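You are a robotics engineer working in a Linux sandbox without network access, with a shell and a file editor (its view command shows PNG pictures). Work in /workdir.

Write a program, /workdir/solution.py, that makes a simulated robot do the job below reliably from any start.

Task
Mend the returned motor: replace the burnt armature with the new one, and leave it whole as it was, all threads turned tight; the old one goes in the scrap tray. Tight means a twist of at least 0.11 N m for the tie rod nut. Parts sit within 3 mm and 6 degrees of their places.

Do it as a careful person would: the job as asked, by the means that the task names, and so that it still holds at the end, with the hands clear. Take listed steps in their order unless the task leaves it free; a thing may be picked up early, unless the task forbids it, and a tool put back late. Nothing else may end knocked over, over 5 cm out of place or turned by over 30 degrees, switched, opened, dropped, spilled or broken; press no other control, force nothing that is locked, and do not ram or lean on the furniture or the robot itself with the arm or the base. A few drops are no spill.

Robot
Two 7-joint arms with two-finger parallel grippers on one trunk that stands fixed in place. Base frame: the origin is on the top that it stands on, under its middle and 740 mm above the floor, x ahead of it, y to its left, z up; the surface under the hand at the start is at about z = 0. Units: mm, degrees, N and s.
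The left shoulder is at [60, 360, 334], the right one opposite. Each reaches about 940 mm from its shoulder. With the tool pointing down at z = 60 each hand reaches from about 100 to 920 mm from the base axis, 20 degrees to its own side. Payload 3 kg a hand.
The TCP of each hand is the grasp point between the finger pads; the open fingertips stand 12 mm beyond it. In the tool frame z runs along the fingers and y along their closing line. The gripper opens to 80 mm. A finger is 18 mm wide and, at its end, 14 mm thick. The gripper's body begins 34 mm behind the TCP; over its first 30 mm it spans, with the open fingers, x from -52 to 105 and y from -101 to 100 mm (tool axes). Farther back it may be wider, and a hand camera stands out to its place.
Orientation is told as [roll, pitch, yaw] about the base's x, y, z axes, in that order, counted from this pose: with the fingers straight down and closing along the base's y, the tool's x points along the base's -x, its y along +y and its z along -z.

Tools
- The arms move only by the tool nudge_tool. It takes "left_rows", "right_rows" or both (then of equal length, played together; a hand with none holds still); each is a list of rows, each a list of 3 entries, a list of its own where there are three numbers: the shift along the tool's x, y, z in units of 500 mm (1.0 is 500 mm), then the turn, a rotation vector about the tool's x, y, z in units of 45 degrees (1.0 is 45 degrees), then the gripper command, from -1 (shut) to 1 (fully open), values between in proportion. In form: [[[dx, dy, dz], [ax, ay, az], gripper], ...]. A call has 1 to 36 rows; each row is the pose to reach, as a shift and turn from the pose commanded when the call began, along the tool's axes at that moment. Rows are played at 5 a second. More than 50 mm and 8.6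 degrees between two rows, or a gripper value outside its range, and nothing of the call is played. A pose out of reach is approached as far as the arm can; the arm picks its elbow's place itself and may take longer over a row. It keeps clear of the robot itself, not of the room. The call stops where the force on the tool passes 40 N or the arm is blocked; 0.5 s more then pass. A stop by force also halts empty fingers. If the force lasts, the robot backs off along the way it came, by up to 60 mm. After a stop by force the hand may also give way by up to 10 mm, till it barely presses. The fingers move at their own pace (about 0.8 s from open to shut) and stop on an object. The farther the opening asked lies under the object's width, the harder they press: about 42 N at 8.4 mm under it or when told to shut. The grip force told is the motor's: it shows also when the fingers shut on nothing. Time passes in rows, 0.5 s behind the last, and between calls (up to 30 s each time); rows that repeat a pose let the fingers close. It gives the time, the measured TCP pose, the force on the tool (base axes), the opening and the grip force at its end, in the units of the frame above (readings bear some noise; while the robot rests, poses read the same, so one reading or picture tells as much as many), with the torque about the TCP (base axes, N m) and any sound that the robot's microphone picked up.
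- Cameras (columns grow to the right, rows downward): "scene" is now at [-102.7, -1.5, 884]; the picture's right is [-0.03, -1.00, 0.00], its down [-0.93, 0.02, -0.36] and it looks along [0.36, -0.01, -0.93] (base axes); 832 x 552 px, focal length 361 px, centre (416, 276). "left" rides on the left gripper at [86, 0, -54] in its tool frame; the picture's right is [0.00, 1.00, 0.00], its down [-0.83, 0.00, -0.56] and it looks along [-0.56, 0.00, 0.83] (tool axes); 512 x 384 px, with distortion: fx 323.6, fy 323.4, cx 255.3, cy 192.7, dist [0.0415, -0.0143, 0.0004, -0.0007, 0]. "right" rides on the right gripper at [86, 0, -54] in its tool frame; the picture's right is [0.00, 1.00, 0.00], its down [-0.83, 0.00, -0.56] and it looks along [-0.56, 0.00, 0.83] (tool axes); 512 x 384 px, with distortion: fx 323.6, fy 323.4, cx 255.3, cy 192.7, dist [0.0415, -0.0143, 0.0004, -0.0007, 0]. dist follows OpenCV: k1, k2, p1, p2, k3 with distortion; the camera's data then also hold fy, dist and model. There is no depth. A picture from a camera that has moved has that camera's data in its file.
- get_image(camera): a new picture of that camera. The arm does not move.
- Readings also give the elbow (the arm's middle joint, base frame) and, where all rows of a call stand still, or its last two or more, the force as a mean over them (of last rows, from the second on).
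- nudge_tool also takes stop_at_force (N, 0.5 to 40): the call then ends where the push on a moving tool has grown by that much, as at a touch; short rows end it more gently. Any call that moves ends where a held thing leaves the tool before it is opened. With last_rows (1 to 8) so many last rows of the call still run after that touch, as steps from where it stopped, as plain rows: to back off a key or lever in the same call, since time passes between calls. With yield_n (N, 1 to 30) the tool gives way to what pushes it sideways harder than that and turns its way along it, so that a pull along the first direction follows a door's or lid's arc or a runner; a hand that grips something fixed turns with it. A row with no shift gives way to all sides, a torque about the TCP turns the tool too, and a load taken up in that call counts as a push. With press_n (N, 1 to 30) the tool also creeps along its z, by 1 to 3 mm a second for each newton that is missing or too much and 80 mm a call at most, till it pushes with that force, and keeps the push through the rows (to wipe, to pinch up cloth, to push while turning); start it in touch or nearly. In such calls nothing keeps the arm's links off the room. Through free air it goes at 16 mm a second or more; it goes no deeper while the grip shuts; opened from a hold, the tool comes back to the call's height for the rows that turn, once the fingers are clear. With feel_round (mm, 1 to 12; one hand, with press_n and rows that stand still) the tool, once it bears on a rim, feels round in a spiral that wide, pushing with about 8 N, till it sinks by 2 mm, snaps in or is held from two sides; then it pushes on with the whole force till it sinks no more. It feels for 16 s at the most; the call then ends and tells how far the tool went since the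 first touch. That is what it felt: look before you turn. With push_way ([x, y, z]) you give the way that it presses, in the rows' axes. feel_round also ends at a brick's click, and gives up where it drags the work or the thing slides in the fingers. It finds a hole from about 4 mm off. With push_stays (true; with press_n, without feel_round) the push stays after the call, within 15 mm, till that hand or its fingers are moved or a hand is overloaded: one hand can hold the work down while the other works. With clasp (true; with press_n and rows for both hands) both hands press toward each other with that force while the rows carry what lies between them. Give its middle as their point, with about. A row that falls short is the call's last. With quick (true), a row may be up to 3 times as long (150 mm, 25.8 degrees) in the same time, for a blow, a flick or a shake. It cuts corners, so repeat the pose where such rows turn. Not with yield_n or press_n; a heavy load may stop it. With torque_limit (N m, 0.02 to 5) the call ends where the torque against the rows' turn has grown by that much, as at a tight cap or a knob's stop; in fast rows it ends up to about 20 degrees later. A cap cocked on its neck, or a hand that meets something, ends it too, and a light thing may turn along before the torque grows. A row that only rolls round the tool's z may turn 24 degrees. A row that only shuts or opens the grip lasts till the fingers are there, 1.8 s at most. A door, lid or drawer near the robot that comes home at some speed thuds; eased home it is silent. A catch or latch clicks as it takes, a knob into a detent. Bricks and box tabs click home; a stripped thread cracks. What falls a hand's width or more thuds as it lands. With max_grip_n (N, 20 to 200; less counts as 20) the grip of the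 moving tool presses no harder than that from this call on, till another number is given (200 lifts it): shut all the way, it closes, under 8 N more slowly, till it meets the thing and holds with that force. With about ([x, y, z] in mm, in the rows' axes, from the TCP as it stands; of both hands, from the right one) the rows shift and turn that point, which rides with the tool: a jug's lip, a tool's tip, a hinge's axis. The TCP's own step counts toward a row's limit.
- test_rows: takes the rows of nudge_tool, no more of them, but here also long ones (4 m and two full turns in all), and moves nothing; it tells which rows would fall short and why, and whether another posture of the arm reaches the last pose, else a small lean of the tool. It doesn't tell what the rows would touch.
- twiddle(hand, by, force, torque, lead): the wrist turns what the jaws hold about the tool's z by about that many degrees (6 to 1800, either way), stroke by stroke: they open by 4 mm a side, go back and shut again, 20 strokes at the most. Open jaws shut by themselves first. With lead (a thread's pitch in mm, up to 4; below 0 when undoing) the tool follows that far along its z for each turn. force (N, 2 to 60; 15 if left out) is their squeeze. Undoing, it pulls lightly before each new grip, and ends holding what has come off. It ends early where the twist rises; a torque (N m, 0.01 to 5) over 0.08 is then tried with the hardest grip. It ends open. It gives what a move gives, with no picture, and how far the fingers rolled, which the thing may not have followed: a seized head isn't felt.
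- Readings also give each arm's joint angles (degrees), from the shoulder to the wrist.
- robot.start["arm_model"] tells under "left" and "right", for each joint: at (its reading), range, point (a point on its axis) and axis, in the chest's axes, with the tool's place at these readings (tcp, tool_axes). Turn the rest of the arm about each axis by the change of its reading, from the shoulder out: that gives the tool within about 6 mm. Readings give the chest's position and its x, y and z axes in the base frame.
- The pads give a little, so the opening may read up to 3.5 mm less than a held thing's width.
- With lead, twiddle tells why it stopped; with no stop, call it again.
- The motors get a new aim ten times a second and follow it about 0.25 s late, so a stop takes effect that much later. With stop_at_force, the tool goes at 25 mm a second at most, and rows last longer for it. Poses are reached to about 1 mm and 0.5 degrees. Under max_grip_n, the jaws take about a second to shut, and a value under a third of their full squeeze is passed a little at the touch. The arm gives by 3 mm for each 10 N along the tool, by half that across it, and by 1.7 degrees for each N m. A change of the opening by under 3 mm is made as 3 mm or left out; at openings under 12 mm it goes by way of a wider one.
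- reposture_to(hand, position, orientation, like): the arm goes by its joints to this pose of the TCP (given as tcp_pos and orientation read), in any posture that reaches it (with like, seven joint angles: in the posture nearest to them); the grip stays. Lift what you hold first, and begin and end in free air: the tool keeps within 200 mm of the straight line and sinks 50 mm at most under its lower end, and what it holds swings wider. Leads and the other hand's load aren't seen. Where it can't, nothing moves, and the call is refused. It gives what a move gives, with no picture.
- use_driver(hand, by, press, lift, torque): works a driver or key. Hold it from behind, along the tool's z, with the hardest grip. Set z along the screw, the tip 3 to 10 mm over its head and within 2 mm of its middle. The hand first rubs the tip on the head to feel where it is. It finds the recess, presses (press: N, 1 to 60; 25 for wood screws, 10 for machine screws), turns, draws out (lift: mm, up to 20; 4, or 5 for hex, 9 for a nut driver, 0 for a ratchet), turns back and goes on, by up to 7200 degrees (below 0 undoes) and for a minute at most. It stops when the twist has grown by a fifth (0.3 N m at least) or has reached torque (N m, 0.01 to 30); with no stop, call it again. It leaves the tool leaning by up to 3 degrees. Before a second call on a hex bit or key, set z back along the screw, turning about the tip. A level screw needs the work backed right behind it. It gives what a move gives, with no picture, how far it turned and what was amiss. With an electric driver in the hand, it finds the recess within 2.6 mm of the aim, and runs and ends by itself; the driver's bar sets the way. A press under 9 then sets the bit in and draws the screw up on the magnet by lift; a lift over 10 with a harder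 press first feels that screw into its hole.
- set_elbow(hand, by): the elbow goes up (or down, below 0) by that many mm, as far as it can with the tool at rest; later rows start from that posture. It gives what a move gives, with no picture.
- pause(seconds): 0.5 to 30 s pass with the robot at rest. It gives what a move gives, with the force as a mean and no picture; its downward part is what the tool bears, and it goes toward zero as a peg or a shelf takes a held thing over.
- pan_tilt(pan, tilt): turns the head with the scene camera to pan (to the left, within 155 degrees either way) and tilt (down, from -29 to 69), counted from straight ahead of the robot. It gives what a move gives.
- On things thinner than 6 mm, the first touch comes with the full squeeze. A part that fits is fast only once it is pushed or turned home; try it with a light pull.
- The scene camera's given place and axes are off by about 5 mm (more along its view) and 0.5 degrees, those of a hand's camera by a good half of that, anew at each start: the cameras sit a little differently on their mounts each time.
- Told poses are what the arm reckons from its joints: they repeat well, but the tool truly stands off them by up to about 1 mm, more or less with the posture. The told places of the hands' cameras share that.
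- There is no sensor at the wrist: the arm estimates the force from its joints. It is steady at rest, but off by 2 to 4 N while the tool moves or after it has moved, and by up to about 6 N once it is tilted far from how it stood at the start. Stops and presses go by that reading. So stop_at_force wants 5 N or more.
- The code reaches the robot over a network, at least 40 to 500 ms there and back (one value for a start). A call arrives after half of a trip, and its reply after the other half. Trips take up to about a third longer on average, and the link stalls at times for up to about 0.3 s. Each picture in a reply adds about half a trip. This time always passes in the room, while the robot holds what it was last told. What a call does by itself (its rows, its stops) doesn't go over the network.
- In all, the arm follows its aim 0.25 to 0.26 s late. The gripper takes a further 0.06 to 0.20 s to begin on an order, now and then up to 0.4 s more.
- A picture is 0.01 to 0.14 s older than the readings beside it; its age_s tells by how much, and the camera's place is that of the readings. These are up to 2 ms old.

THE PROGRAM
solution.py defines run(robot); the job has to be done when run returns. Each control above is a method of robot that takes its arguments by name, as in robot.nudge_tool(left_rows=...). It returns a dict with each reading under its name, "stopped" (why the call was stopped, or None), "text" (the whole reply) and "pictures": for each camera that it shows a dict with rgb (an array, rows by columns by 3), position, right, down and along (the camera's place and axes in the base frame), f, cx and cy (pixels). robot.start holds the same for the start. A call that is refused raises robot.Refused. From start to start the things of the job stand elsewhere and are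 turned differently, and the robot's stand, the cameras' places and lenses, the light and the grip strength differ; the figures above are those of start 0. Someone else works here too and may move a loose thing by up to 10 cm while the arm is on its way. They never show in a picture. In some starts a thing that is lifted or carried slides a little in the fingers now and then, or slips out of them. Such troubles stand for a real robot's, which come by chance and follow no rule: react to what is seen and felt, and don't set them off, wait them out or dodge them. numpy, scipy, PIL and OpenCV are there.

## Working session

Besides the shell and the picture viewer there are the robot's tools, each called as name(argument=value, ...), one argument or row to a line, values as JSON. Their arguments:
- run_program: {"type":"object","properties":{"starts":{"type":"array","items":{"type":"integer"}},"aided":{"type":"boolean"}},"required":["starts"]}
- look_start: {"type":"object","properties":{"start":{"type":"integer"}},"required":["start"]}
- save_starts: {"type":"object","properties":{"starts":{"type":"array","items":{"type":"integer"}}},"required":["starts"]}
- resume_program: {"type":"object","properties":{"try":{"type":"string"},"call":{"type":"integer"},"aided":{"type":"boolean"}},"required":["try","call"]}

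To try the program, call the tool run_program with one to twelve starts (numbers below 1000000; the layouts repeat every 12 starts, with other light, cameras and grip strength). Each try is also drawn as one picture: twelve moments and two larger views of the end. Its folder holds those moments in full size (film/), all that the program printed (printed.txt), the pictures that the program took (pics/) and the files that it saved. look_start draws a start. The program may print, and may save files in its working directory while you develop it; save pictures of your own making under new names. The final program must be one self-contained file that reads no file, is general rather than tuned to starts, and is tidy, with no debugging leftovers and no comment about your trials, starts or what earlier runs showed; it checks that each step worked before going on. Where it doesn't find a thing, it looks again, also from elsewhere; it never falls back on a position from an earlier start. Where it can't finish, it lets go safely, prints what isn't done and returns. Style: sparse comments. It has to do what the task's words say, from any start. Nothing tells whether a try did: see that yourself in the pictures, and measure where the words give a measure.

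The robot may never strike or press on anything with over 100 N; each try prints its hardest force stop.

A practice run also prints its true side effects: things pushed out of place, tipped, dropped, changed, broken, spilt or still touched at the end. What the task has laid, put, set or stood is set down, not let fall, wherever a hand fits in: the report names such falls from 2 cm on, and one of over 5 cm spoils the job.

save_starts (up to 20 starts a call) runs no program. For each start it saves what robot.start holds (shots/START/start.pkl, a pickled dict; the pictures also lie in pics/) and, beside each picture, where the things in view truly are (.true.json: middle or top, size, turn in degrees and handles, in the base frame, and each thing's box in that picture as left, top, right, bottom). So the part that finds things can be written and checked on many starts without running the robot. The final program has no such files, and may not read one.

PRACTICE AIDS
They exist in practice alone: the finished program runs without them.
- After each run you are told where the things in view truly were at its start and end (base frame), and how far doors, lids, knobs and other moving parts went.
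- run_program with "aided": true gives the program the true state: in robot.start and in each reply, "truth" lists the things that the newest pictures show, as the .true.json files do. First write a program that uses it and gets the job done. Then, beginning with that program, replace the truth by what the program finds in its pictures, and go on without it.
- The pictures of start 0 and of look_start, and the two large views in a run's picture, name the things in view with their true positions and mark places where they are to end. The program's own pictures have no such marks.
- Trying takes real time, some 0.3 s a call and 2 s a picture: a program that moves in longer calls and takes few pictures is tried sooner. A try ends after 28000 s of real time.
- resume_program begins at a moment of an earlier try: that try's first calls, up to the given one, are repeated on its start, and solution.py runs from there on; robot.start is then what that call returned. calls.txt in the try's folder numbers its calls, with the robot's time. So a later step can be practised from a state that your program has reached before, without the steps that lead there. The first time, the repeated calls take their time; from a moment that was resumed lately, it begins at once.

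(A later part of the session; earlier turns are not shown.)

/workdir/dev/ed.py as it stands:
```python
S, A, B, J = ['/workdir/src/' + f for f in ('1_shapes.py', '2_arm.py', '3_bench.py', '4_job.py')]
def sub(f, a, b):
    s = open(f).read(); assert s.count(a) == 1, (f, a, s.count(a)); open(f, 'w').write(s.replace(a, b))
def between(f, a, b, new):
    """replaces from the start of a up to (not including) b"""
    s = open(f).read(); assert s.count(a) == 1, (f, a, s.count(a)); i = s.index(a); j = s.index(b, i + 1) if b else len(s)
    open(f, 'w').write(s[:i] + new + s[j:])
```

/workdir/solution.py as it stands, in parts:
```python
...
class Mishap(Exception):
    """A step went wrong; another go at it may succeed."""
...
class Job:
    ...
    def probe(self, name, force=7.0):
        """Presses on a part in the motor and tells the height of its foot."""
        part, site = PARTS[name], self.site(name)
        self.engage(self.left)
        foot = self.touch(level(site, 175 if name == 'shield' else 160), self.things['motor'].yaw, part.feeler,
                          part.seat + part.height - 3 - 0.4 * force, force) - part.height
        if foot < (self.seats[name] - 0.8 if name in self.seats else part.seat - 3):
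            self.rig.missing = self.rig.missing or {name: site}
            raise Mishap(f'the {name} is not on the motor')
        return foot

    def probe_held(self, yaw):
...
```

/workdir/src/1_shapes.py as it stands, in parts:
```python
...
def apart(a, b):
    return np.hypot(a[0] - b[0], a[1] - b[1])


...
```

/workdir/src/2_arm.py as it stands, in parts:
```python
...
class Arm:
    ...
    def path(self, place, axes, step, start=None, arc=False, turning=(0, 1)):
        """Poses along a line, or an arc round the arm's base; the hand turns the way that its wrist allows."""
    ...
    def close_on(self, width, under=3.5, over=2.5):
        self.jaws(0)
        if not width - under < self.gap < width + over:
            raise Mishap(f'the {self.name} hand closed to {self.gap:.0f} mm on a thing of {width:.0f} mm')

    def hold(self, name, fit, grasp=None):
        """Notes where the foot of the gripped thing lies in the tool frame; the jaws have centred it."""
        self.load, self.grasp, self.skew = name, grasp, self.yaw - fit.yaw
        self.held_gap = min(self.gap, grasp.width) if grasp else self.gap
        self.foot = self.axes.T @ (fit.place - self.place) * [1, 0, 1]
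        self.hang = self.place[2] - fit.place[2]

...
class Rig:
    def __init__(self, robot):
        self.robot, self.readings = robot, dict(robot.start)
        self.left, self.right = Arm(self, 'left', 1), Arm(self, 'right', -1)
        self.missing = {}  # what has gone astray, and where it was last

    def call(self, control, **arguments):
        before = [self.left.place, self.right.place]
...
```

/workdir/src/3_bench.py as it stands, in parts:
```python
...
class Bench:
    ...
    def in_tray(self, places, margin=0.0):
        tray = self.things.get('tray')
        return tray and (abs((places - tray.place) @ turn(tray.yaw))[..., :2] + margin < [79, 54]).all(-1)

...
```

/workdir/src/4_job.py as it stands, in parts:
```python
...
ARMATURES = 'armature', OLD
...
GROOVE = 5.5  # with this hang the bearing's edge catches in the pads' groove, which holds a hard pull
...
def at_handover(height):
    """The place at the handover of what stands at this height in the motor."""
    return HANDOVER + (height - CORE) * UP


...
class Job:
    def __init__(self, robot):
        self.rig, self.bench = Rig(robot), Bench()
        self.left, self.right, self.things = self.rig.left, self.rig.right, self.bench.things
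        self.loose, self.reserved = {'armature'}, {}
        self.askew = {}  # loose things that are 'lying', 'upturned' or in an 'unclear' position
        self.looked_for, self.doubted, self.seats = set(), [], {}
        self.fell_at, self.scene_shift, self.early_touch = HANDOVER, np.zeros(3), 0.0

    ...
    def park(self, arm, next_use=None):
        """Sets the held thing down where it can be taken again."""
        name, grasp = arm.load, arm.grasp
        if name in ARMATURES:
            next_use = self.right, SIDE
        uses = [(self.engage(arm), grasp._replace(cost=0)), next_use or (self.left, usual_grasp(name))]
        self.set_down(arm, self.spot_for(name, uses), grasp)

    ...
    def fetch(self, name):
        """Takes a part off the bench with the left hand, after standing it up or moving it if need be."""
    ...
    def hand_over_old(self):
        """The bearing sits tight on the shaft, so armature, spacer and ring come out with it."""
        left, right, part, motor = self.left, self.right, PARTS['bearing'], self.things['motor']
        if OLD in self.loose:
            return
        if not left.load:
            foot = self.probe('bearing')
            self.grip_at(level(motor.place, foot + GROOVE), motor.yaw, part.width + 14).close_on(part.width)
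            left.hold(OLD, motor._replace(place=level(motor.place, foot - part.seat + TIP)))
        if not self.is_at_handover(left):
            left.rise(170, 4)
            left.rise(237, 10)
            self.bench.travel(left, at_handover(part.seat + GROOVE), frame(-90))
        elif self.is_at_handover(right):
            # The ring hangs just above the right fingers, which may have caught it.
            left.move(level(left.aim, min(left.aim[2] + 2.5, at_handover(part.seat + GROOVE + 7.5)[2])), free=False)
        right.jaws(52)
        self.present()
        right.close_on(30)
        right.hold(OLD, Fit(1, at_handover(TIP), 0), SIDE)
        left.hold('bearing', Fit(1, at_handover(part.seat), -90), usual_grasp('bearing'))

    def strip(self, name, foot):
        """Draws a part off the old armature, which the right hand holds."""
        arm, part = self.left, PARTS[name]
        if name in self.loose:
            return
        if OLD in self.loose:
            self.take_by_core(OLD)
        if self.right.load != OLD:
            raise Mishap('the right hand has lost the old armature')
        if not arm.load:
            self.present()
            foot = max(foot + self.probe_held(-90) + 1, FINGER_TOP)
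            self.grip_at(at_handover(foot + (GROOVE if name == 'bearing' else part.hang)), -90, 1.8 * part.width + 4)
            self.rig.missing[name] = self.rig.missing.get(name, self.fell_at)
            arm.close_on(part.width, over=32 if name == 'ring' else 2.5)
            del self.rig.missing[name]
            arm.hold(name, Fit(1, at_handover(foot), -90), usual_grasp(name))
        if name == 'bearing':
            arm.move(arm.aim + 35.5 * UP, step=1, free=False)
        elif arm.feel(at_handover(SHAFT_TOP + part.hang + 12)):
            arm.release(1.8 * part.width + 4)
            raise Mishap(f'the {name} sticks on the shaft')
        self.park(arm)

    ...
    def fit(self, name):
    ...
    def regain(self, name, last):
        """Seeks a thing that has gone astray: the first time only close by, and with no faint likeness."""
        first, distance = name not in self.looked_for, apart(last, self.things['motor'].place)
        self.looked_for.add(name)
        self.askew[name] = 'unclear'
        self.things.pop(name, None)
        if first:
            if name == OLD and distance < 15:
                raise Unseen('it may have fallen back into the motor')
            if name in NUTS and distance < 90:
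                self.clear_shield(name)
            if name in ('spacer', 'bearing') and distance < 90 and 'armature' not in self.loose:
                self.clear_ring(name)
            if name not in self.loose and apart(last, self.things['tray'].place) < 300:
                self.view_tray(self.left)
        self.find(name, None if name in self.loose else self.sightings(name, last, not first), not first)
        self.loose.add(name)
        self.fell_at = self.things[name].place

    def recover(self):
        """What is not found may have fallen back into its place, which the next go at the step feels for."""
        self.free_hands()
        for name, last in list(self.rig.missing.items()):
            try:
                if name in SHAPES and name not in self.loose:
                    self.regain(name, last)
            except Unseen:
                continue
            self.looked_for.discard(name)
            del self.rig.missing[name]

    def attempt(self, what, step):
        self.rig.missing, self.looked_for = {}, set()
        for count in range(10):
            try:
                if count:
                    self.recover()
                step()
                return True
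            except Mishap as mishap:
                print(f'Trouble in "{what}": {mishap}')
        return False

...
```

```bash
cd /workdir && cat src/3_bench.py
```

```text
BINS = 'left bin', 'right bin'


def box_distance(*beyond):
    """Signed distance to a box, from how far a point lies beyond each pair of its faces."""
    return np.sqrt(sum(np.maximum(b, 0) ** 2 for b in beyond)) + np.minimum(np.maximum.reduce(beyond), 0)


class Grasp(namedtuple('Grasp', 'site width opening yaw pitch roll cost', defaults=[0.0] * 4)):
    """A way to hold a thing; the TCP's site and the hand's yaw are counted in the thing's own frame."""

    def pose(self, place, yaw):
        return place + turn(yaw) @ self.site, frame(yaw + self.yaw, self.pitch, self.roll)


def armature_grasps():
    """Ways to pick a lying armature out of a tight place.

    The skew ones straighten it as the jaws shut; the last ones pinch the ends of its core, above the shaft.
    """
    grasps = []
    sites = ((0, 30, 20, 0.6, 0), (31, 12.5, 20, 0.7, 4), (-36, 5, 30, 0.95, 8), (47, 5, 30, 0.75, 11))
    for site, width, most_skew, widening, cost in sites:
        for skew in range(-most_skew, most_skew + 1, 10):
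            opening = width + 14 + widening * abs(skew)
            for yaw in (skew, skew + 180):
                for pitch, roll in ((0, 0), (0, -12), (0, 12), (-15, 0), (15, 0)):
                    height = 17.5 + abs(roll) / 75 * (opening / 2 + 14) + abs(pitch) / 10
                    grasps.append(Grasp(np.array([site, 0, height]), width, opening, yaw, pitch, roll,
                                        cost + abs(skew) / 8 + abs(roll) / 3 + abs(pitch) / 6))
    return grasps + [Grasp((35 + abs(pitch) / 14) * UP, 30, 50, yaw, pitch, 0, 12 + abs(pitch) / 6)
                     for yaw in (90, 270) for pitch in (0, -18, 18, 35)]


def round_grasps(name, posture):
    """Ways to take a part off the bench; all but those that cost nothing serve only to move it into the open."""
    part = PARTS[name]
    if (name, posture) == ('ring', 'lying'):
        part = part._replace(width=part.height, hang=46)
    sides = [(yaw, part.width, 0) for yaw in range(0, 360, 12)]
    if part.shape.period and posture != 'upturned':
        sides = [(skew + half, part.width, abs(skew) / 5 + half / 180)
                 for skew in range(-30, 31, 10) for half in (0, 180)]
        sides += [(yaw, 2 * ROD + 12, 9) for yaw in (90, 270) if posture != 'lying']
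    leans = [*product((0, -12, 12, -20, 20, -27, 27, 35), (0, -5, 5)), (-20, -7.5), (-27, -7.5)]
    grasps = []
    for (yaw, width, cost), (pitch, shift) in product(sides, leans):
        cost += abs(pitch) / 3 + abs(shift)
        grasps.append(Grasp((part.hang + abs(pitch) / 12) * UP + shift * along(yaw), width,
                            min(width + (12 if cost else 16), 80), yaw, pitch, 0, cost and cost + 15))
    return grasps


def righting_grasps(name, posture):
    """Ways to take a fallen part, and the way to put it down so that it tips over; a nut onto its collar."""
    width = PARTS[name].width
    if name == 'ring':
        return [Grasp(46 * UP, 12, 28, yaw) for yaw in (0, 180)], Grasp(40 * UP, 12, 40, roll=35)
    if name == 'shield' and posture == 'lying':
        return [Grasp(np.array([1.0, 0, 27]), width, 58)], Grasp(25 * UP, width, 76, pitch=50)
    if name == 'shield':
        return [Grasp(20 * UP, width, 58, yaw) for yaw in (90, 270)], None

    def slanted(yaw, pitch, lift):
        return Grasp((7 + lift) * UP - frame(yaw, pitch) @ [-4.5, 0, 8], width, width + 16, yaw, pitch)

    yaws = range(0, 360, 30) if posture == 'upturned' else [180] if name in NUTS else [0, 180]
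    return [slanted(yaw, 45, 0) for yaw in yaws], slanted(0, -25, 2)


class Bench:
    """Where the things stand, and how much room they leave."""

    # Each thing's bulk, as boxes of length, width and height.
    BULK = {'motor': [(146, 98, 6), (98, 70, 36), (46, 46, 116), (60, 34, 116), (77, 16, 130)],
            'stand': [(104, 40, 36), (148, 22, 7)],
            'tray': [(172, 122, 30)], **dict.fromkeys(BINS, [(196, 186, 75)]),
            'armature': [(112, 8, 19), (72, 14, 22), (36, 30, 30)], 'old armature': [(112, 20, 25), (80, 74, 44)],
            'shield': [(74, 45, 27)], 'ring': [(74, 44, 12)], 'bearing': [(19, 19, 7)], 'spacer': [(12, 12, 8)],
            'first nut': [(15, 15, 14)], 'second nut': [(15, 15, 14)]}
    UNKNOWN = [(40, 40, 40)]

    def __init__(self, things=()):
        self.things = dict(things)
        self.failed = []  # poses at which a grasp has gone wrong

    def room(self, points, without=()):
        """The least distance from the points (last axis but one) to anything on the bench."""
        x, y, z = np.moveaxis(np.float32(points), -1, 0)
        shoulders = np.hypot(np.hypot(np.maximum(abs(x - 60) - 70, 0), abs(y) - 360), z - 334) - 62
        gaps = np.minimum.reduce([np.hypot(x, y) - 55, np.hypot(x - 60, abs(y) - 360) - 85, shoulders, 600 - x])
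        for name, fit in self.things.items():
            if name in without:
                continue
            c, s, _ = map(float, along(fit.yaw))
            dx, dy = x - float(fit.place[0]), y - float(fit.place[1])
            u, v = c * dx + s * dy, abs(c * dy - s * dx)
            if name == 'leaflet':
                gaps = np.minimum(gaps, box_distance(np.maximum(0.57 * z - 0.82 * u, z - 270), -u, v - 212) - 5)
            elif name == 'tray' and any(self.things[other].place[2] > 0 for other in without if other in self.things):
                gaps = np.minimum(gaps, box_distance(np.minimum(79 - abs(u), 54 - v), z - 30))  # its walls, from within
            else:
                for length, width, height in self.BULK.get(name, self.UNKNOWN):
                    gaps = np.minimum(gaps, box_distance(abs(u) - length / 2, v - width / 2, z - height))
        return gaps.min(-1)

    def vacant(self, places):
        """Whether a loose thing may lie at these places; the motor stands midway between the bench's ends."""
        inside = (places[..., 0] > -55) & (abs(places[..., 1] - self.things['motor'].place[1]) < 628)
        others = set(self.things) - {'leaflet', *BINS}
        return inside & (self.room(places[..., None, :] * [1, 1, 0] + 8 * UP, others) > 0)

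    def in_tray(self, places, margin=0.0):
        tray = self.things.get('tray')
        return tray and (abs((places - tray.place) @ turn(tray.yaw))[..., :2] + margin < [79, 54]).all(-1)

    def blot(self, view, names, lowest):
        """Takes out of a view what these things have above a height, so that they are not mistaken for another."""
        for piece in ROBOT:
            view.blot(piece)
        for name in names:
            boxes = [block(*np.add(box, [6, 6, 2])) for box in self.BULK.get(name, []) if box[2] > lowest]
            for piece in [LEAFLET_HULL] if name == 'leaflet' else boxes:
                view.blot(piece @ turn(self.things[name].yaw).T + self.things[name].place)
        return view

    def hand_room(self, places, axes, opening, without=()):
        return self.room(np.asarray(places)[..., None, :] + hand_points(opening) @ axes.T, without)

    def merit(self, arm, grasp, places, yaw, without=()):
        """Rates a grasp of a thing that lies at these places; below 0 it is too tight or too awkward."""
        tool, axes = grasp.pose(places, yaw)
        ease = arm.ease(tool, yaw + grasp.yaw, axes)
        room = self.hand_room(tool, axes, grasp.opening, without)
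        failures = sum((np.linalg.norm(tool - place, axis=-1) < 10)
                       * (10 * (np.trace(axes.T @ other) > 2.95) + 8 * ramp(abs(axes[:, 1] @ other[:, 1]), 0.4, 0.9))
                       for place, other in self.failed)
        comfort = np.minimum(ease / 3, 3 + np.minimum(ease, 30) / 15)
        return np.minimum(room, 20) + 3 * np.minimum(room - 3, 0) + comfort - 5 - grasp.cost - failures

    def above(self, place, axes, opening, without):
        """Where a hand begins to feel its way down to a place: the higher, the less room it has."""
        clear = (z for z in (45, 70) if self.hand_room(place + z * UP, axes, opening, without) > 6)
        return place + next(clear, 95) * UP

    def reaches(self, arm, place, axes):
        poses = arm.ease(place, yaw_of(axes), axes) > -28 and self.route(arm, place + 45 * UP, axes)
        return bool(poses) and arm.can_follow(poses + [(place, axes)])

    def best_grasp(self, arm, grasps, name):
        fit = self.things[name]
        grasps = [grasp for grasp in grasps if self.hand_room(*grasp.pose(*fit[1:]), grasp.opening, [name]) > -2]
        grasps.sort(key=lambda grasp: -self.merit(arm, grasp, fit.place, fit.yaw, [name]))
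        for _ in range(2 if grasps else 0):
            for grasp in grasps[:6] + grasps[6::len(grasps) // 14 + 1]:
                if self.reaches(arm, *grasp.pose(fit.place, fit.yaw)):
                    return grasp
            self.straighten(arm)
        raise Cramped(f'the {arm.name} hand has no room at the {name}')

    def free_spots(self, name, uses, keep_clear=None):
        """Places and turns for a thing, the best first, at which each (arm, grasp) of uses can handle it."""
        grid = np.array([[x, y, 0] for x in range(100, 500, 12) for y in range(-330, 470, 12)], float)
        grid = grid[self.room(grid[:, None] + UP, [name]) > 12]
        length, width, height = np.max(self.BULK[name], 0)
        outline = footprint(length, width)
        spin = self.room(grid[:, None] + post(115, 190, 190)[:48:2]) - 5
        spin = np.minimum(spin, (np.hypot(grid[:, 0] - 60, grid[:, 1] + 360) - 230) / 3)
        way = np.linspace(grid, self.things['motor'].place, 12, axis=1) + UP
        near = np.hypot(*(way[:, -1] - grid)[:, :2].T) / 80
        if name != 'armature':
            near = 2 * near + 6 * (self.room(way, set(self.things) - {'tray'}) < 20)
        if name not in ARMATURES:
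            taker = uses[-1][0]
            near -= 2 * np.minimum(taker.ease(grid + 15 * UP, -taker.twist(grid, 0), DOWN_AXES) + 4, 0)
        if keep_clear is not None:
            low = keep_clear[keep_clear[:, 2] < height + 10]
            spin = np.minimum(spin, np.linalg.norm((grid[:, None] - low)[..., :2], axis=-1).min(1) - length / 2 - 10)
        yaws, scores = range(0, 360, 30), []
        for yaw in yaws:
            around = self.room(grid[:, None] + outline @ turn(yaw).T, [name]) - 15
            merits = [self.merit(arm, grasp, grid, yaw, [name]) for arm, grasp in uses]
            scores.append(np.minimum.reduce(merits + [around, np.minimum(spin, 16)]) - near)
        return [Fit(scores[k][i], grid[i], yaws[k])
                for k, i in zip(*np.unravel_index(np.argsort(-np.array(scores), None)[:2000], np.shape(scores)))]

    def spin_height(self, place, least):
        """The lowest height at which a hand can turn all the way round over a place, if there is one."""
        for z in least + np.arange(0, 150, 15):
            if min(self.hand_room(level(place, z), frame(yaw), 60) for yaw in range(0, 360, 30)) > 15:
                return z
        return None

    def look_at(self, arm, place, distance, avoid=None):
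        """A picture of a place, from as steeply above as the arm allows and if need be from another side."""
        poses = []
        for yaw, pitch, further in product(range(0, 360, 20), (25, 10, -5), (0, 70, 140)):
            axes = frame(yaw, pitch)
            tool = place - axes @ (CAMERA + (distance + further) * SIGHT)
            room = self.hand_room(tool, axes, arm.gap)
            merit = min(arm.ease(tool, yaw, axes), 50) + 2 * min(room, 35)
            if room > 15 and (avoid is None or abs(wrap(yaw - avoid)) > 70):
                poses.append((merit + pitch - further / 5 - abs(wrap(yaw - arm.yaw)) / 20, tool, axes))
        self.enter(arm)
        for _, tool, axes in sorted(poses, key=lambda pose: -pose[0])[:32:4]:
            if self.cross(arm, tool, axes):
                break
        return arm.look()

    def load_points(self, arm):
        """Points on the underside of what a hand holds, in the tool frame."""
        if not (arm.load in ARMATURES and arm.grasp):
            return post(38 if arm.load else 0, arm.hang, arm.hang)[:48:4]
        site, axes = arm.grasp.pose(np.zeros(3), 0)
        points = np.vstack([footprint(length, width) for length, width, _ in self.BULK[arm.load]]) - site
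        if abs(site[0]) > 20:  # held by one end, it may droop
            points = np.vstack([points, points * [0.6, 1, 1] - 0.8 * abs(points[:, :1]) * UP])
        return points @ axes

    def route(self, arm, place, axes):
        """A way up, across and down, as low as is clear for the hand and what hangs from it; None if none is."""
        points = np.vstack([hand_points(arm.gap), self.load_points(arm)])
        routes = []
        floor, step = (55 + arm.hang, 20) if arm.load else (150, 35)
        lowest = max(np.clip(floor, *sorted([place[2], arm.aim[2]])), points[:, 2].max() + 10)
        for z in np.arange(lowest, max(lowest, 400) + 1, 25):
            start, end = level(arm.aim, max(z, arm.aim[2])), level(place, max(z, place[2]))
            for turning in ((0, 1), (0.5, 1), (0, 0.5), (0.35, 0.65)):
                poses = arm.path(end, axes, step, (start, arm.aim_axes), True, turning)
                room = np.minimum(self.room(np.array([p + points @ a.T for p, a in poses])), 25)
                if start[2] > arm.aim[2] + 1:
                    poses = arm.path(start, arm.aim_axes, 25) + poses
                if z > place[2] + 1:
                    poses += arm.path(place, axes, 25, poses[-1])
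                if room.min() > -5:
                    routes.append((room.min() + room.mean() - z / 50, poses))
        routes.sort(key=lambda route: -route[0])
        return next((poses for _, poses in routes[:10] if arm.can_follow(poses)), None)

    def cross(self, arm, place, axes):
        poses = self.route(arm, place, axes)
        try:
            return bool(poses) and not arm.play(poses)
        except Shortfall:
            return False

    def edge_out(self, arm):
        """Takes a hand sideways out from under the other arm's shoulder, where it cannot rise."""
        if arm.aim[2] > 250 or apart(arm.aim, arm.base * [1, -1, 1]) > 250:
            return
        points = np.vstack([hand_points(arm.gap), self.load_points(arm)]) @ arm.aim_axes.T
        for distance, yaw in [(0, 0), *product((25, 50, 80), range(-90, 91, 30))]:
            place = arm.aim + distance * along(yaw)
            way = np.vstack([np.linspace(arm.aim, place, 5), np.linspace(place, level(place, 300), 10)])
            clear = not distance or self.room(way[:, None] + points).min() > min(self.room(arm.aim + points), 5) - 1
            if clear and arm.can_follow([(point, arm.aim_axes) for point in way]):
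                if distance:
                    arm.move(place, step=15)
                return

    def enter(self, arm):
        """Readies an arm for work on the bench."""
        self.edge_out(arm)
        if arm.is_resting():
            arm.reposture(arm.gate)
            if arm.hub is not arm.gate:
                arm.reposture(arm.hub)
        elif arm.wandered() and not arm.load:
            self.straighten(arm)

    def straighten(self, arm):
        self.edge_out(arm)
        if not self.cross(arm, arm.hub, frame(-arm.twist(arm.hub, 0))):
            arm.rise(330)
        arm.reposture(arm.hub)

    def try_travel(self, arm, place, axes):
        if apart(arm.aim, place) > 70:
            self.enter(arm)
        if self.cross(arm, place, axes):
            return True
        self.straighten(arm)
        return self.cross(arm, place, axes)

    def travel(self, arm, place, axes):
        if not self.try_travel(arm, place, axes):
            raise Mishap(f'the {arm.name} hand finds no way to its aim')

    def retire(self, arm):
        if not arm.is_resting():
            self.travel(arm, arm.gate, frame(-arm.twist(arm.gate, 0)))
            arm.reposture(arm.rest)
```

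```bash
cd /workdir && cat src/1_shapes.py; cat dev/x_tray.py; cat dev/tail.py
```

```text
"""Replaces the armature of the returned motor.

The left hand strips and rebuilds the motor. The right hand holds the old armature while its
bearing is pulled, lays it in the tray, and holds the new one upright for the left hand to take.
Units are mm, degrees and N, in the base frame.
"""
from collections import namedtuple
from functools import partial
from itertools import chain, product

import cv2
import numpy as np
from scipy.spatial.transform import Rotation

UP = np.array([0.0, 0.0, 1.0])
DOWN_AXES = np.diag([-1.0, 1.0, -1.0])
ROD = 31.0  # from the motor's axis to a tie rod
CORE_RADIUS = 15.0


def turn(yaw):
    return Rotation.from_euler('z', yaw, degrees=True).as_matrix()


def frame(yaw, pitch=0.0, roll=0.0):
    """Tool axes: fingers down, then pitched about their closing line, rolled and turned."""
    return Rotation.from_euler('ZXY', [yaw, roll, pitch], degrees=True).as_matrix() @ DOWN_AXES


def along(yaw):
    return turn(yaw)[:, 0]


def direction(vector):
    return np.degrees(np.arctan2(vector[1], vector[0]))


def yaw_of(axes):
    return direction(np.cross(axes[:, 1], UP))


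def wrap(angle, period=360.0):
    return (angle + period / 2) % period - period / 2


def level(point, z):
    return np.array([point[0], point[1], z], float)


def apart(a, b):
    return np.hypot(a[0] - b[0], a[1] - b[1])


def ramp(value, zero, one):
    return np.clip((value - zero) / (one - zero), 0, 1)


# Shapes: convex pieces under the colour they show, with the long side along x and the foot at z = 0.

def post(radius, low, high, x=0.0):
    a = np.linspace(0, 2 * np.pi, 48, endpoint=False)
    return np.vstack([np.c_[x + radius * np.cos(a), radius * np.sin(a), 0 * a + z] for z in (low, high)])


def flange(radius, low, high):
    return np.vstack([post(radius, low, high), post(6, low, high, -ROD), post(6, low, high, ROD)])


def roller(radius, start, end, height=CORE_RADIUS):
    return post(radius, start, end)[:, ::-1] + height * UP


def on_edge(piece):
    """A flange as it stands on one of its straight sides, with its axis along x."""
    return (piece @ turn(31).T)[:, [2, 0, 1]] + 22 * UP


def block(length, width, high):
    return np.array([[x * length / 2, y * width / 2, z] for x in (-1, 1) for y in (-1, 1) for z in (0, high)])


def footprint(length, width):
    return np.array([[x * length / 2, y * width / 2, 1] for x in np.linspace(-1, 1, 7) for y in (-1, 0, 1)])


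# Marks are small round features, such as holes, that give the place more exactly than an outline.
# least is the score that the thing must reach in a close view.
Shape = namedtuple('Shape', 'period layers marks least', defaults=[(), 0.3])
Fit = namedtuple('Fit', 'score place yaw')


def coloured(period, colour, pieces, marks=()):
    return Shape(period, [(colour, pieces)], marks, 0.48)


def holes(radius, z, *offsets):
    return [('dark', post(radius, z, z, x)) for x in offsets]


NUT = coloured(0, 'red', [post(7.2, 3.5, 14)], holes(1.9, 14, 0))
UPTURNED_NUT = coloured(0, 'red', [post(7.2, 1.5, 12), post(5, 12, 14)], holes(1.9, 14, 0))
LYING_NUT = coloured(360, 'red', [roller(7.2, -7, 5, 7.2), roller(5, 5, 7, 7.2)])
SPACER = coloured(0, 'brass', [post(6, 1, 8)], holes(2.6, 8, 0))
LYING_SPACER = coloured(180, 'brass', [roller(6, -4, 4, 6)])
BEARING = coloured(0, 'grey', [post(9.5, 0, 7)], holes(2.5, 7, 0))
LYING_BEARING = coloured(180, 'grey', [roller(9.5, -3.5, 3.5, 9.5)])
RING = coloured(180, 'brown', [flange(22, 0, 12)], holes(2.8, 12, -ROD, ROD))
LYING_RING = coloured(360, 'brown', [on_edge(flange(22, -6, 6)) @ turn(90)])
SHIELD = coloured(180, 'teal', [flange(22.5, 23, 27), post(22, 0, 27)], holes(2.8, 27, -ROD, ROD))
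UPTURNED_SHIELD = coloured(180, 'teal', [flange(22.5, 0, 4), post(22, 0, 27)])
LYING_SHIELD = coloured(360, 'teal', [roller(22, -11.5, 11.5, 22), on_edge(flange(22.5, -15.5, -11.5))])
BODY = [roller(12, -17, 17.5), roller(15, -12.5, 12.5)]
ARMATURE = Shape(360, [('solid', BODY + [roller(2.5, -45, 55.7), roller(6.3, 17, 35.5)]),
                       ('copper', [roller(6.3, 19.5, 35.5)])], (), 0.45)
BURNT = Shape(360, [('grey', BODY + [roller(2.5, -45, 0)]), ('steel', [roller(2.5, -45, -22)])], (), 0.45)
SCRAP = Shape(360, [('dark', BODY + [roller(6.3, 17, 35.5)])], (), 0.5)
MOTOR = Shape(180, [('red', [post(7, 115, 129, -ROD), post(7, 115, 129, ROD)]),
                    ('teal', [flange(22.5, 111, 115), post(22, 88, 115)])], holes(1.9, 129, -ROD, ROD))
RODS = Shape(180, [('solid', [post(2, 110, 122, x) for x in (-ROD, ROD)])],
             [('solid', post(2, 110, 122, x)) for x in (-ROD, ROD)])
ROD_TIP = Shape(0, [('steel', [post(2, 116, 122)])], [('steel', post(2, 116, 122))])
STAND = coloured(180, 'grey', [block(104, 40, 35), block(148, 22, 4)])
TRAY = coloured(180, 'red', [block(170, 120, 30)])
BIN = Shape(180, [('solid', [block(160, 140, 70)])])
LEAFLET = Shape(360, [('solid', [np.array([[x, y, z] for y in (-210, 210) for x, z in ((0, 0), (42, 60), (90, 0))])])])
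LEAFLET_HULL = np.array([[x, y, z] for x in range(0, 200, 24) for y in range(-228, 229, 24) for z in (0, 1.42 * x)])
ROBOT = [np.vstack([post(radius, z, z + 40, x) for z in range(0, 300, 80) for x in xs]) + [0, y, 0]
         for radius, xs, y in ((80, [0], 0), (88, [-20, 60], -360), (88, [-20, 60], 360))]
ROBOT += [block(196, 214, 24) + [-8, y, 0] for y in (-360, 360)]

SEEN = 0.3
CLEAR_ROWS = 272  # lower down in a hand camera's picture are the fingers


class View:
    """A picture, split into colours by their hue relative to the green mat."""

    def __init__(self, picture, shift=0.0, rows=None):
        self.picture = picture
        self.origin = np.array(picture['position'], float) + shift
        self.axes = np.array([picture[key] for key in ('right', 'down', 'along')], float)
        light = np.log(cv2.GaussianBlur(np.asarray(picture['rgb'], np.float32), (0, 0), 0.7) + 4)
        hue = light[..., ::2] - light[..., 1:2]
        mat = np.array([-0.62, -0.31], np.float32)
        for spread in ((0.3, 0.2), (0.2, 0.08)):
            alike = (np.abs(hue - mat) < spread).all(-1)
            if alike.sum() > 2000:
                mat = np.median(hue[alike], axis=0)
        r, b = np.moveaxis(hue - mat, -1, 0)
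        seen = np.zeros_like(r)
        seen[1:rows or -1, 1:-1] = 1
        solid = ramp(np.maximum(abs(r) / 0.3, abs(b) / 0.13), 0.8, 1.6)
        bright = np.exp(light.max(-1))
        colours = dict(solid=solid, dark=1 - bright / np.median(bright),
                       red=ramp(r, 0.8, 1.7) * ramp(b, -0.3, -0.1),
                       teal=ramp(b, 0.08, 0.24) * ramp(r, 0.42, 0.25),
                       copper=ramp(r, 0.45, 0.85) * ramp(b, 0.02, -0.1),
                       brown=ramp(r, 0.35, 0.8) * ramp(b, 0.13, 0.02),
                       brass=ramp(r, 0.2, 0.5) * ramp(b, -0.25, -0.6),
                       steel=ramp(r, 0.2, 0.5) * ramp(r, 1.0, 0.8) * ramp(b, -0.1, 0.1),
                       grey=solid * ramp(r, 1.0, 0.8) * ramp(b, -0.15, 0.0))
        self.colours = {name: seen * share for name, share in colours.items()}

    def project(self, points):
        x, y, depth = np.moveaxis((points - self.origin) @ self.axes.T, -1, 0)
        x, y = x / np.maximum(depth, 1), y / np.maximum(depth, 1)
        k1, k2, p1, p2, _ = self.picture.get('dist', [0] * 5)
        r2 = np.minimum(x * x + y * y, 2)
        scale = 1 + k1 * r2 + k2 * r2 * r2
        u = x * scale + 2 * p1 * x * y + p2 * (r2 + 2 * x * x)
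        v = y * scale + 2 * p2 * x * y + p1 * (r2 + 2 * y * y)
        f = self.picture['f']
        return (np.float32(f * u + self.picture['cx']), np.float32(self.picture.get('fy', f) * v + self.picture['cy']))

    def blot(self, corners):
        """Takes a convex body out of the picture."""
        corners = corners[(corners - self.origin) @ self.axes[2] > 30]
        if len(corners):
            outline = cv2.convexHull(np.int32(np.round(np.c_[self.project(corners)])))
            for share in self.colours.values():
                cv2.fillConvexPoly(share, outline, 0)

    def sample(self, colour, points):
        return cv2.remap(self.colours[colour], *self.project(points), cv2.INTER_LINEAR)

    def cast(self, points, z):
        """Where the points appear to lie on the level z."""
        rays = points - self.origin
        return self.origin + rays * (z - self.origin[2]) / rays[:, 2:]

    def match(self, shape, place, yaws, reach, cell, blur, possible=None):
        """Slides the shape's outlines over a plan of the picture; a perfect fit scores 1."""
        corners = np.vstack([piece for _, pieces in shape.layers for piece in pieces])
        z = place[2] + corners[:, 2].mean()
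        outlines = [[[(self.cast(piece @ turn(yaw).T + place, z) - place)[:, :2] / cell for piece in pieces]
                     for _, pieces in shape.layers] for yaw in yaws]
        half = int(max(abs(piece).max() for o in outlines for pieces in o for piece in pieces) + 4 * blur / cell) + 2
        slide = int(reach / cell) + 1
        steps = np.arange(-half - slide, half + slide + 1) * cell
        plane = np.stack([*np.meshgrid(steps + place[0], steps + place[1]), np.full((len(steps),) * 2, z)], -1)
        plans = [self.sample(colour, plane) for colour, _ in shape.layers]
        scores = np.ones((len(yaws), 2 * slide + 1, 2 * slide + 1), np.float32)
        for score, outline in zip(scores, outlines):
            for plan, pieces in zip(plans, outline):
                mask = np.zeros((2 * half + 1,) * 2, np.uint8)
                for piece in pieces:
                    cv2.fillConvexPoly(mask, cv2.convexHull(np.int32(np.round((piece + half) * 16))), 1, shift=4)
                mask = np.float32(mask)
                kernel = -cv2.Laplacian(cv2.GaussianBlur(mask, (0, 0), blur / cell), -1)
                fit = cv2.matchTemplate(plan, kernel / (kernel * mask).sum(), cv2.TM_CCORR)
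                score *= np.maximum(fit, 1e-3) ** (1 / len(plans))
        if possible:
            scores *= possible(plane[half:-half, half:-half])
        k, v, u = np.unravel_index(scores.argmax(), scores.shape)
        shift = np.array([summit(scores[k, v]) - slide, summit(scores[k, :, u]) - slide, 0]) * cell
        yaw = np.interp(summit(scores.max((1, 2))), np.arange(len(yaws)), yaws)
        return Fit(float(scores[k, v, u]), place + shift, yaw)

    def pixel(self, place):
        return np.linalg.norm(place - self.origin) / self.picture['f']

    def search(self, shape, place, reach, possible=None):
        """Looks for the shape, turned any way, within reach of a place."""
        cell = max(1.0, self.pixel(place))
        fit = self.match(shape, place, np.arange(0, shape.period or 1, 8.0), reach, cell, 2 * cell, possible)
        return self.refine(shape, fit.place, fit.yaw, 6 * cell)

    def refine(self, shape, place, yaw, reach=6.0):
        pixel = self.pixel(place + shape.layers[0][1][0][:, 2].max() * UP)
        yaws = yaw + (np.arange(-8, 9, 2.0) if shape.period else np.zeros(1))
        return self.match(shape, np.array(place, float), yaws, reach, pixel, 3 * pixel)

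    def mark(self, fit, colour, piece):
        spot = turn(fit.yaw) @ piece.mean(0)
        pixel = self.pixel(fit.place + spot)
        shape = Shape(0, [(colour, [piece - level(piece.mean(0), 0)])])
        return self.match(shape, fit.place + level(spot, 0), [0.0], 3.0, pixel / 3, 1.5 * pixel)

    def pinpoint(self, shape, fit):
        """Corrects the fit of an outline by the shape's marks."""
        marks = [self.mark(fit, *mark) for mark in shape.marks]
        if not marks or min(mark.score for mark in marks) < 0.12:
            return fit
        line = marks[-1].place - marks[0].place
        return Fit(fit.score, np.mean([mark.place for mark in marks], 0),
                   fit.yaw + (line.any() and wrap(direction(line) - fit.yaw, 180)))

    def discord(self, shape, guess):
        """How far the shape's hole lies from where its outline puts it."""
        outline = self.refine(shape, guess.place, guess.yaw)
        hole = self.mark(outline, *shape.marks[0])
        return apart(hole.place, outline.place) if hole.score > 0.2 else np.inf

    def trace(self, shape, place):
        """Fits a small shape, turned any way, closely enough to tell its ends apart."""
        pixel = self.pixel(place)
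        return self.match(shape, place, np.arange(0, shape.period, 6.0), 4, pixel / 2, 1.5 * pixel)

    def locate(self, shape, guess, reach):
        fit = self.refine(shape, guess.place, guess.yaw, reach)
        if shape.period and fit.score < 0.6:
            turned = self.search(shape, guess.place, reach)
            if turned.score > fit.score:
                fit = turned._replace(yaw=guess.yaw + wrap(turned.yaw - guess.yaw, shape.period))
        return self.pinpoint(shape, self.refine(shape, fit.place, fit.yaw))


def mean_fit(fits, shape):
    first, second = fits[0], fits[-1]
    yaw = first.yaw + wrap(second.yaw - first.yaw, shape.period or 360) / 2
    return Fit(min(first.score, second.score), (first.place + second.place) / 2, yaw)


def height_of(shape):
    return max(piece[:, 2].max() for _, pieces in shape.layers for piece in pieces)


def summit(values):
    i = int(np.argmax(values))
    if not 0 < i < len(values) - 1:
        return i
    before, top, after = values[i - 1:i + 2]
    return i + 0.5 * (after - before) / max(2 * top - before - after, 1e-9)

# ---- dev: practice drops into the tray, and of the old armature back into the motor ----
RNG, DONE = [], set()
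def rng(job):
    if not RNG:
        RNG.append(np.random.default_rng(int(abs(job.rig.robot.start['left_tcp_pos'][0]) * 100) + 5))
    return RNG[0]
def let_fall(job, arm):
    log('#### DROP', arm.load, arm.name, arm.place.round())
    arm.jaws(arm.gap + 10)
    arm.jaws(0)
def into_tray(job, arm):
    name = arm.load
    if name in DONE or name not in ('armature', 'ring', 'spacer', 'shield'):
        return
    DONE.add(name)
    r = rng(job)
    if name != 'armature' and (r.random() > 0.4 or 'small' in DONE):
        return
    if name != 'armature':
        DONE.add('small')
    tray = job.things['tray']
    place = tray.place + turn(tray.yaw) @ [r.uniform(-45, 45), r.uniform(-22, 22), r.uniform(55, 90) + arm.hang]
    job.engage(arm)
    for _ in range(6):
        if job.bench.try_travel(arm, place, frame(-arm.twist(place, 0) + r.uniform(-80, 80))):
            return let_fall(job, arm)
_park, _present, _rise = Job.park, Job.present, Arm.rise
def park(self, arm, next_use=None):
    into_tray(self, arm)
    _park(self, arm, next_use)
def present(self):
    if self.right.load == 'armature' and not self.is_sideways():
        into_tray(self, self.right)
    _present(self)
def rise(self, z, step=20.0):
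    if self.load == OLD and self.name == 'left' and z == 170 and OLD not in DONE:
        DONE.add(OLD)
        if rng(JOB[0]).random() < 0.5:
            _rise(self, self.aim[2] + rng(JOB[0]).uniform(8, 45), step)
            let_fall(JOB[0], self)
    _rise(self, z, step)
Job.park, Job.present, Arm.rise = park, present, rise


# ---- dev tail ----
import pickle, base64, functools, traceback, time as _time
np.set_printoptions(suppress=True, precision=2, linewidth=250)
LOG = open('log.txt', 'w')
DEPTH = [0]


def log(*a):
    print(' ' * DEPTH[0], *a, file=LOG, flush=True)


def short(v):
    if isinstance(v, Fit):
        return 'Fit(%.2f %s %.1f)' % (v.score, v.place, v.yaw)
    if isinstance(v, Shape):
        return next((k for k, s in globals().items() if s is v), 'shape')
    if isinstance(v, Arm):
        return v.name[0].upper()
    if isinstance(v, Grasp):
        return 'Grasp(%s %s)' % (v.site, np.array(v[1:]))
    if isinstance(v, np.ndarray) and v.shape == (3, 3):
        return 'ypr%s' % Rotation.from_matrix(v @ DOWN_AXES).as_euler('ZXY', degrees=True)[[0, 2, 1]].round(1)
    if isinstance(v, (list, tuple)) and len(v) > 4:
        return '[%d]' % len(v)
    if isinstance(v, (list, tuple)):
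        return '(' + ' '.join(map(short, v)) + ')'
    if isinstance(v, (float, np.floating)):
        return '%.2f' % v
    if isinstance(v, (View, Job, Bench)):
        return ''
    return str(v)


def state(a):
    return '| #%d t%.0f p%s %s e%s F%s T%.2f gap %.1f/%.0f j%s' % (CALLS[0], a.rig.readings['time_s'], a.place, short(a.axes), a.place - a.aim, a.reading('wrist_force'), a.reading('torque')[2], a.gap, a.reading('finger_force'), a.reading('joint angles')[[0, 2, 4, 6]].astype(int))


def spy(cls, names, before=False):
    for n in names.split():
        if not hasattr(cls, n):
            continue
        def make(f, n=n):
            @functools.wraps(f)
            def g(self, *a, **k):
                head = '%s%s(%s)' % (short(self) + '.' if cls is Arm else '', n, ' '.join([short(x) for x in a] + ['%s=%s' % (x, short(y)) for x, y in k.items()]))
                if before:
                    log('>', head)
                    DEPTH[0] += 1
                try:
                    r = f(self, *a, **k)
                except Mishap as m:
                    log('!!', head, m, state(self) if cls is Arm else '')
                    raise
                finally:
                    if before:
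                        DEPTH[0] -= 1
                if not before or r is not None:
                    log(head if not before else '< ' + n, '->', short(r), state(self) if cls is Arm else getattr(self, 'askew', None) or '')
                if n in TRUTH_AFTER:
                    truth()
                return r
            return g
        setattr(cls, n, make(getattr(cls, n)))


CALLS, PICS = [0], [0]
LAST = {}
SHOWN = {}
TRUTH_AFTER = {'look'}


def truth():
    for t in LAST.get('truth', []):
        if any(n in t['name'] for n in ('bin',)):
            continue
        c = t.get('centre') or t.get('top')
        line = '%s %s yaw %s tilt %s' % (t['name'], c, t.get('yaw'), t.get('tilt'))
        if line not in SHOWN:
            SHOWN[line] = 1
            log('      truth', line)


_call = Rig.call


def call(self, control, **arguments):
    CALLS[0] += 1
    r = _call(self, control, **arguments)
    LAST.update(r)
    if control == 'twiddle':
        log('   TWIDDLE', ' / '.join(l for l in r['text'].split('\n') if not l.startswith(('left_', 'right_', 'chest', 'head', 'time', 'truth')))[:500])
    if r.get('stopped'):
        log('   STOP #%d' % CALLS[0], control, r['stopped'][:150])
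        if 'left the tool' in r['stopped']:
            log('#### SLIP', self.left.load, self.left.place, self.right.load, self.right.place, r['time_s'])
    odd = {k: v for k, v in r.items() if not k.startswith(('left_', 'right_', 'left j', 'right j', 'chest', 'head', 'time', 'text', 'truth', 'pict', 'stop', 'taken', 'every row'))}
    if odd:
        log('   odd #%d' % CALLS[0], str(odd)[:260])
    return r


Rig.call = call
spy(Arm, 'feel settle close_on release twiddle look reposture hold roll')
spy(View, 'locate search discord trace')
spy(Bench, 'best_grasp reaches edge_out')
spy(Job, ' '.join(n for n in vars(Job) if not n.startswith('_') and n not in ('steps', 'site', 'views', 'attempt', 'sightings', 'spare_is_ready', 'overview', 'is_sideways', 'is_ready', 'core_grasp', 'is_at_handover', 'engage', 'hand_for', 'swing_right', 'withdraw', 'hunt', 'isolate', 'seek', 'stand_back') and callable(getattr(Job, n))), True)

_steps, _init, _run = Job.steps, Job.__init__, run
ARM_KEYS = 'aim aim_axes doubt grip load foot skew hang camera_shift held_gap grasp'.split()


def dump(job):
    plain = lambda v: ('Fit', tuple(v)) if isinstance(v, Fit) else v
    return dict(calls=CALLS[0], things={k: tuple(v) for k, v in job.things.items()},
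                arms=[{k: (tuple(a.grasp) if k == 'grasp' and a.grasp else getattr(a, k)) for k in ARM_KEYS if hasattr(a, k)} for a in (job.left, job.right)],
                reserved={k: tuple(v) for k, v in job.reserved.items()},
                rest={k: plain(v) for k, v in vars(job).items() if k not in ('rig', 'bench', 'left', 'right', 'things', 'reserved')})


def steps(self):
    out, states = [], {}
    for i, (what, step) in enumerate(_steps(self)):
        def go(i=i, what=what, step=step):
            log('==== STEP', i, what, 'after call', CALLS[0], 't', self.rig.readings['time_s'])
            if i not in states:
                states[i] = pickle.dumps(dump(self))
                pickle.dump(states, open('states.pkl', 'wb'))
            return step()
        if FIRST <= i <= FINAL:
            out.append((what, go))
    return out


def init(self, robot):
    _init(self, robot)
    JOB.append(self)
    if STATE:
        s = pickle.loads(base64.b64decode(STATE))
        CALLS[0] = s['calls']
        self.things.update({k: Fit(*v) for k, v in s['things'].items()})
        self.reserved.update({k: Fit(*v) for k, v in s['reserved'].items()})
        for a, d in zip((self.left, self.right), s['arms']):
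            vars(a).update(d)
            a.grasp = a.grasp and (SIDE if a.grasp[1:5] == SIDE[1:5] else Grasp(*a.grasp))
        vars(self).update({k: Fit(*v[1]) if isinstance(v, tuple) and v[:1] == ('Fit',) else v for k, v in s['rest'].items()})


JOB = []
Job.steps, Job.__init__ = steps, init


def run(robot):
    try:
        _run(robot)
        log('==== END calls', CALLS[0], 't', LAST.get('time_s'))
    except Exception:
        log('==== CRASH', traceback.format_exc())
        print('CRASH', traceback.format_exc()[-300:])
        for cam in ('left', 'right', 'scene'):
            JOB[0].rig.call('get_image', camera=cam)
            truth()
```

```bash
cd /workdir && python - <<'EOF'
import sys
sys.path.insert(0,'dev')
from ed import *
sub(A, """        self.load, self.grasp, self.skew = name, grasp, self.yaw - fit.yaw
""", """        self.rig.found(name)
        self.load, self.grasp, self.skew = name, grasp, self.yaw - fit.yaw
""")
sub(A, """        self.missing = {}  # what has gone astray, and where it was last

""", """        self.missing, self.sought = {}, set()  # what has gone astray, with its last place; what was sought in vain

    def found(self, name):
        self.missing.pop(name, None)
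        self.sought.discard(name)

""")
sub(J, "        self.looked_for, self.doubted, self.seats = set(), [], {}\n", "        self.doubted, self.seats = [], {}\n")
sub(J, """            self.rig.missing[name] = self.rig.missing.get(name, self.fell_at)
            arm.close_on(part.width, over=32 if name == 'ring' else 2.5)
            del self.rig.missing[name]
""", """            self.rig.missing.setdefault(name, self.fell_at)
            arm.close_on(part.width, over=32 if name == 'ring' else 2.5)
""")
sub(J, """        first, distance = name not in self.looked_for, apart(last, self.things['motor'].place)
        self.looked_for.add(name)
""", """        first, distance = name not in self.rig.sought, apart(last, self.things['motor'].place)
        self.rig.sought.add(name)
""")
sub(J, """        self.fell_at = self.things[name].place

""", """        self.fell_at = self.things[name].place
        if name not in ARMATURES and self.bench.in_tray(self.fell_at):
            self.fetch(name)
            self.park(self.left)

""")
sub(J, """            self.looked_for.discard(name)
            del self.rig.missing[name]
""", """            self.rig.found(name)
""")
sub(J, "        self.rig.missing, self.looked_for = {}, set()\n", "        self.rig.missing, self.rig.sought = {}, set()\n")
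sub(J, "at_handover(part.seat + GROOVE + 7.5)[2]", "at_handover(part.seat + GROOVE + 10)[2]")
EOF
grep -n "looked_for\|missing\|sought" src/*.py; cat dev/build.py
```

```text
src/2_arm.py:267:        self.missing, self.sought = {}, set()  # what has gone astray, with its last place; what was sought in vain
src/2_arm.py:270:        self.missing.pop(name, None)
src/2_arm.py:271:        self.sought.discard(name)
src/2_arm.py:286:                self.missing[name] = level(arm.place if reply.get('stopped') else place, 0)
src/4_job.py:528:            self.rig.missing = self.rig.missing or {name: site}
src/4_job.py:621:            self.rig.missing.setdefault(name, self.fell_at)
src/4_job.py:806:        first, distance = name not in self.rig.sought, apart(last, self.things['motor'].place)
src/4_job.py:807:        self.rig.sought.add(name)
src/4_job.py:829:        for name, last in list(self.rig.missing.items()):
src/4_job.py:838:        self.rig.missing, self.rig.sought = {}, set()
# usage: build.py [final] | [first=N] [last=N] [from=RUN] [extra=FILE]
import sys, glob, pickle, base64
opt = dict(a.split('=') if '=' in a else (a, 1) for a in sys.argv[1:])
s = ''.join(open(f).read() for f in sorted(glob.glob('/workdir/src/*.py')))
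if 'final' not in opt:
    first, state = int(opt.get('first', 0)), ''
    if 'from' in opt:
        run = glob.glob('/workdir/runs/%s*' % opt['from'])[0]
        raw = pickle.load(open(run + '/states.pkl', 'rb'))[first]
        state = base64.b64encode(raw).decode()
        print('resume', run.split('/')[-1], 'call', pickle.loads(raw)['calls'])
    s += '\n\nFIRST, FINAL, STATE = %d, %d, %r\n' % (first, int(opt.get('last', 99)), state)
    if 'extra' in opt:
        s += open(opt['extra']).read()
    s += open('/workdir/dev/tail.py').read()
compile(s, 'solution.py', 'exec')
open('/workdir/solution.py', 'w').write(s)
print(len(s.split('\n')), 'lines')
```

```bash
cd /workdir && python - <<'EOF'
import sys
sys.path.insert(0,'dev')
from ed import *
sub(J, """            raise Mishap(f'the {name} is not on the motor')
""", """            raise Mishap(f'the {name} is not on the motor')
        self.rig.found(name)
""")
sub(A, "        self.missing, self.sought = {}, set()  # what has gone astray, with its last place; what was sought in vain\n",
"        self.missing, self.sought = {}, set()  # what has gone astray and where; what has been sought once\n")
EOF
cp -r src dev/src_v12 && python dev/build.py final && awk 'length>120' solution.py | wc -l && python -m pyflakes solution.py; grep -n "open(\|import \|print(" solution.py
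```

```text
1749 lines
0
7:from collections import namedtuple
8:from functools import partial
9:from itertools import chain, product
11:import cv2
12:import numpy as np
13:from scipy.spatial.transform import Rotation
82:def footprint(length, width):
740:        outline = footprint(length, width)
789:        points = np.vstack([footprint(length, width) for length, width, _ in self.BULK[arm.load]]) - site
1713:                print(f'Trouble in "{what}": {mishap}')
1727:                print(f'Trouble in letting go: {mishap}')
1746:            print('Not done:', ', '.join(what for what, _ in steps[count:]))
1748:    print('The motor is mended and the burnt armature is in the scrap tray.')
python3.13: No module named pyflakes
```

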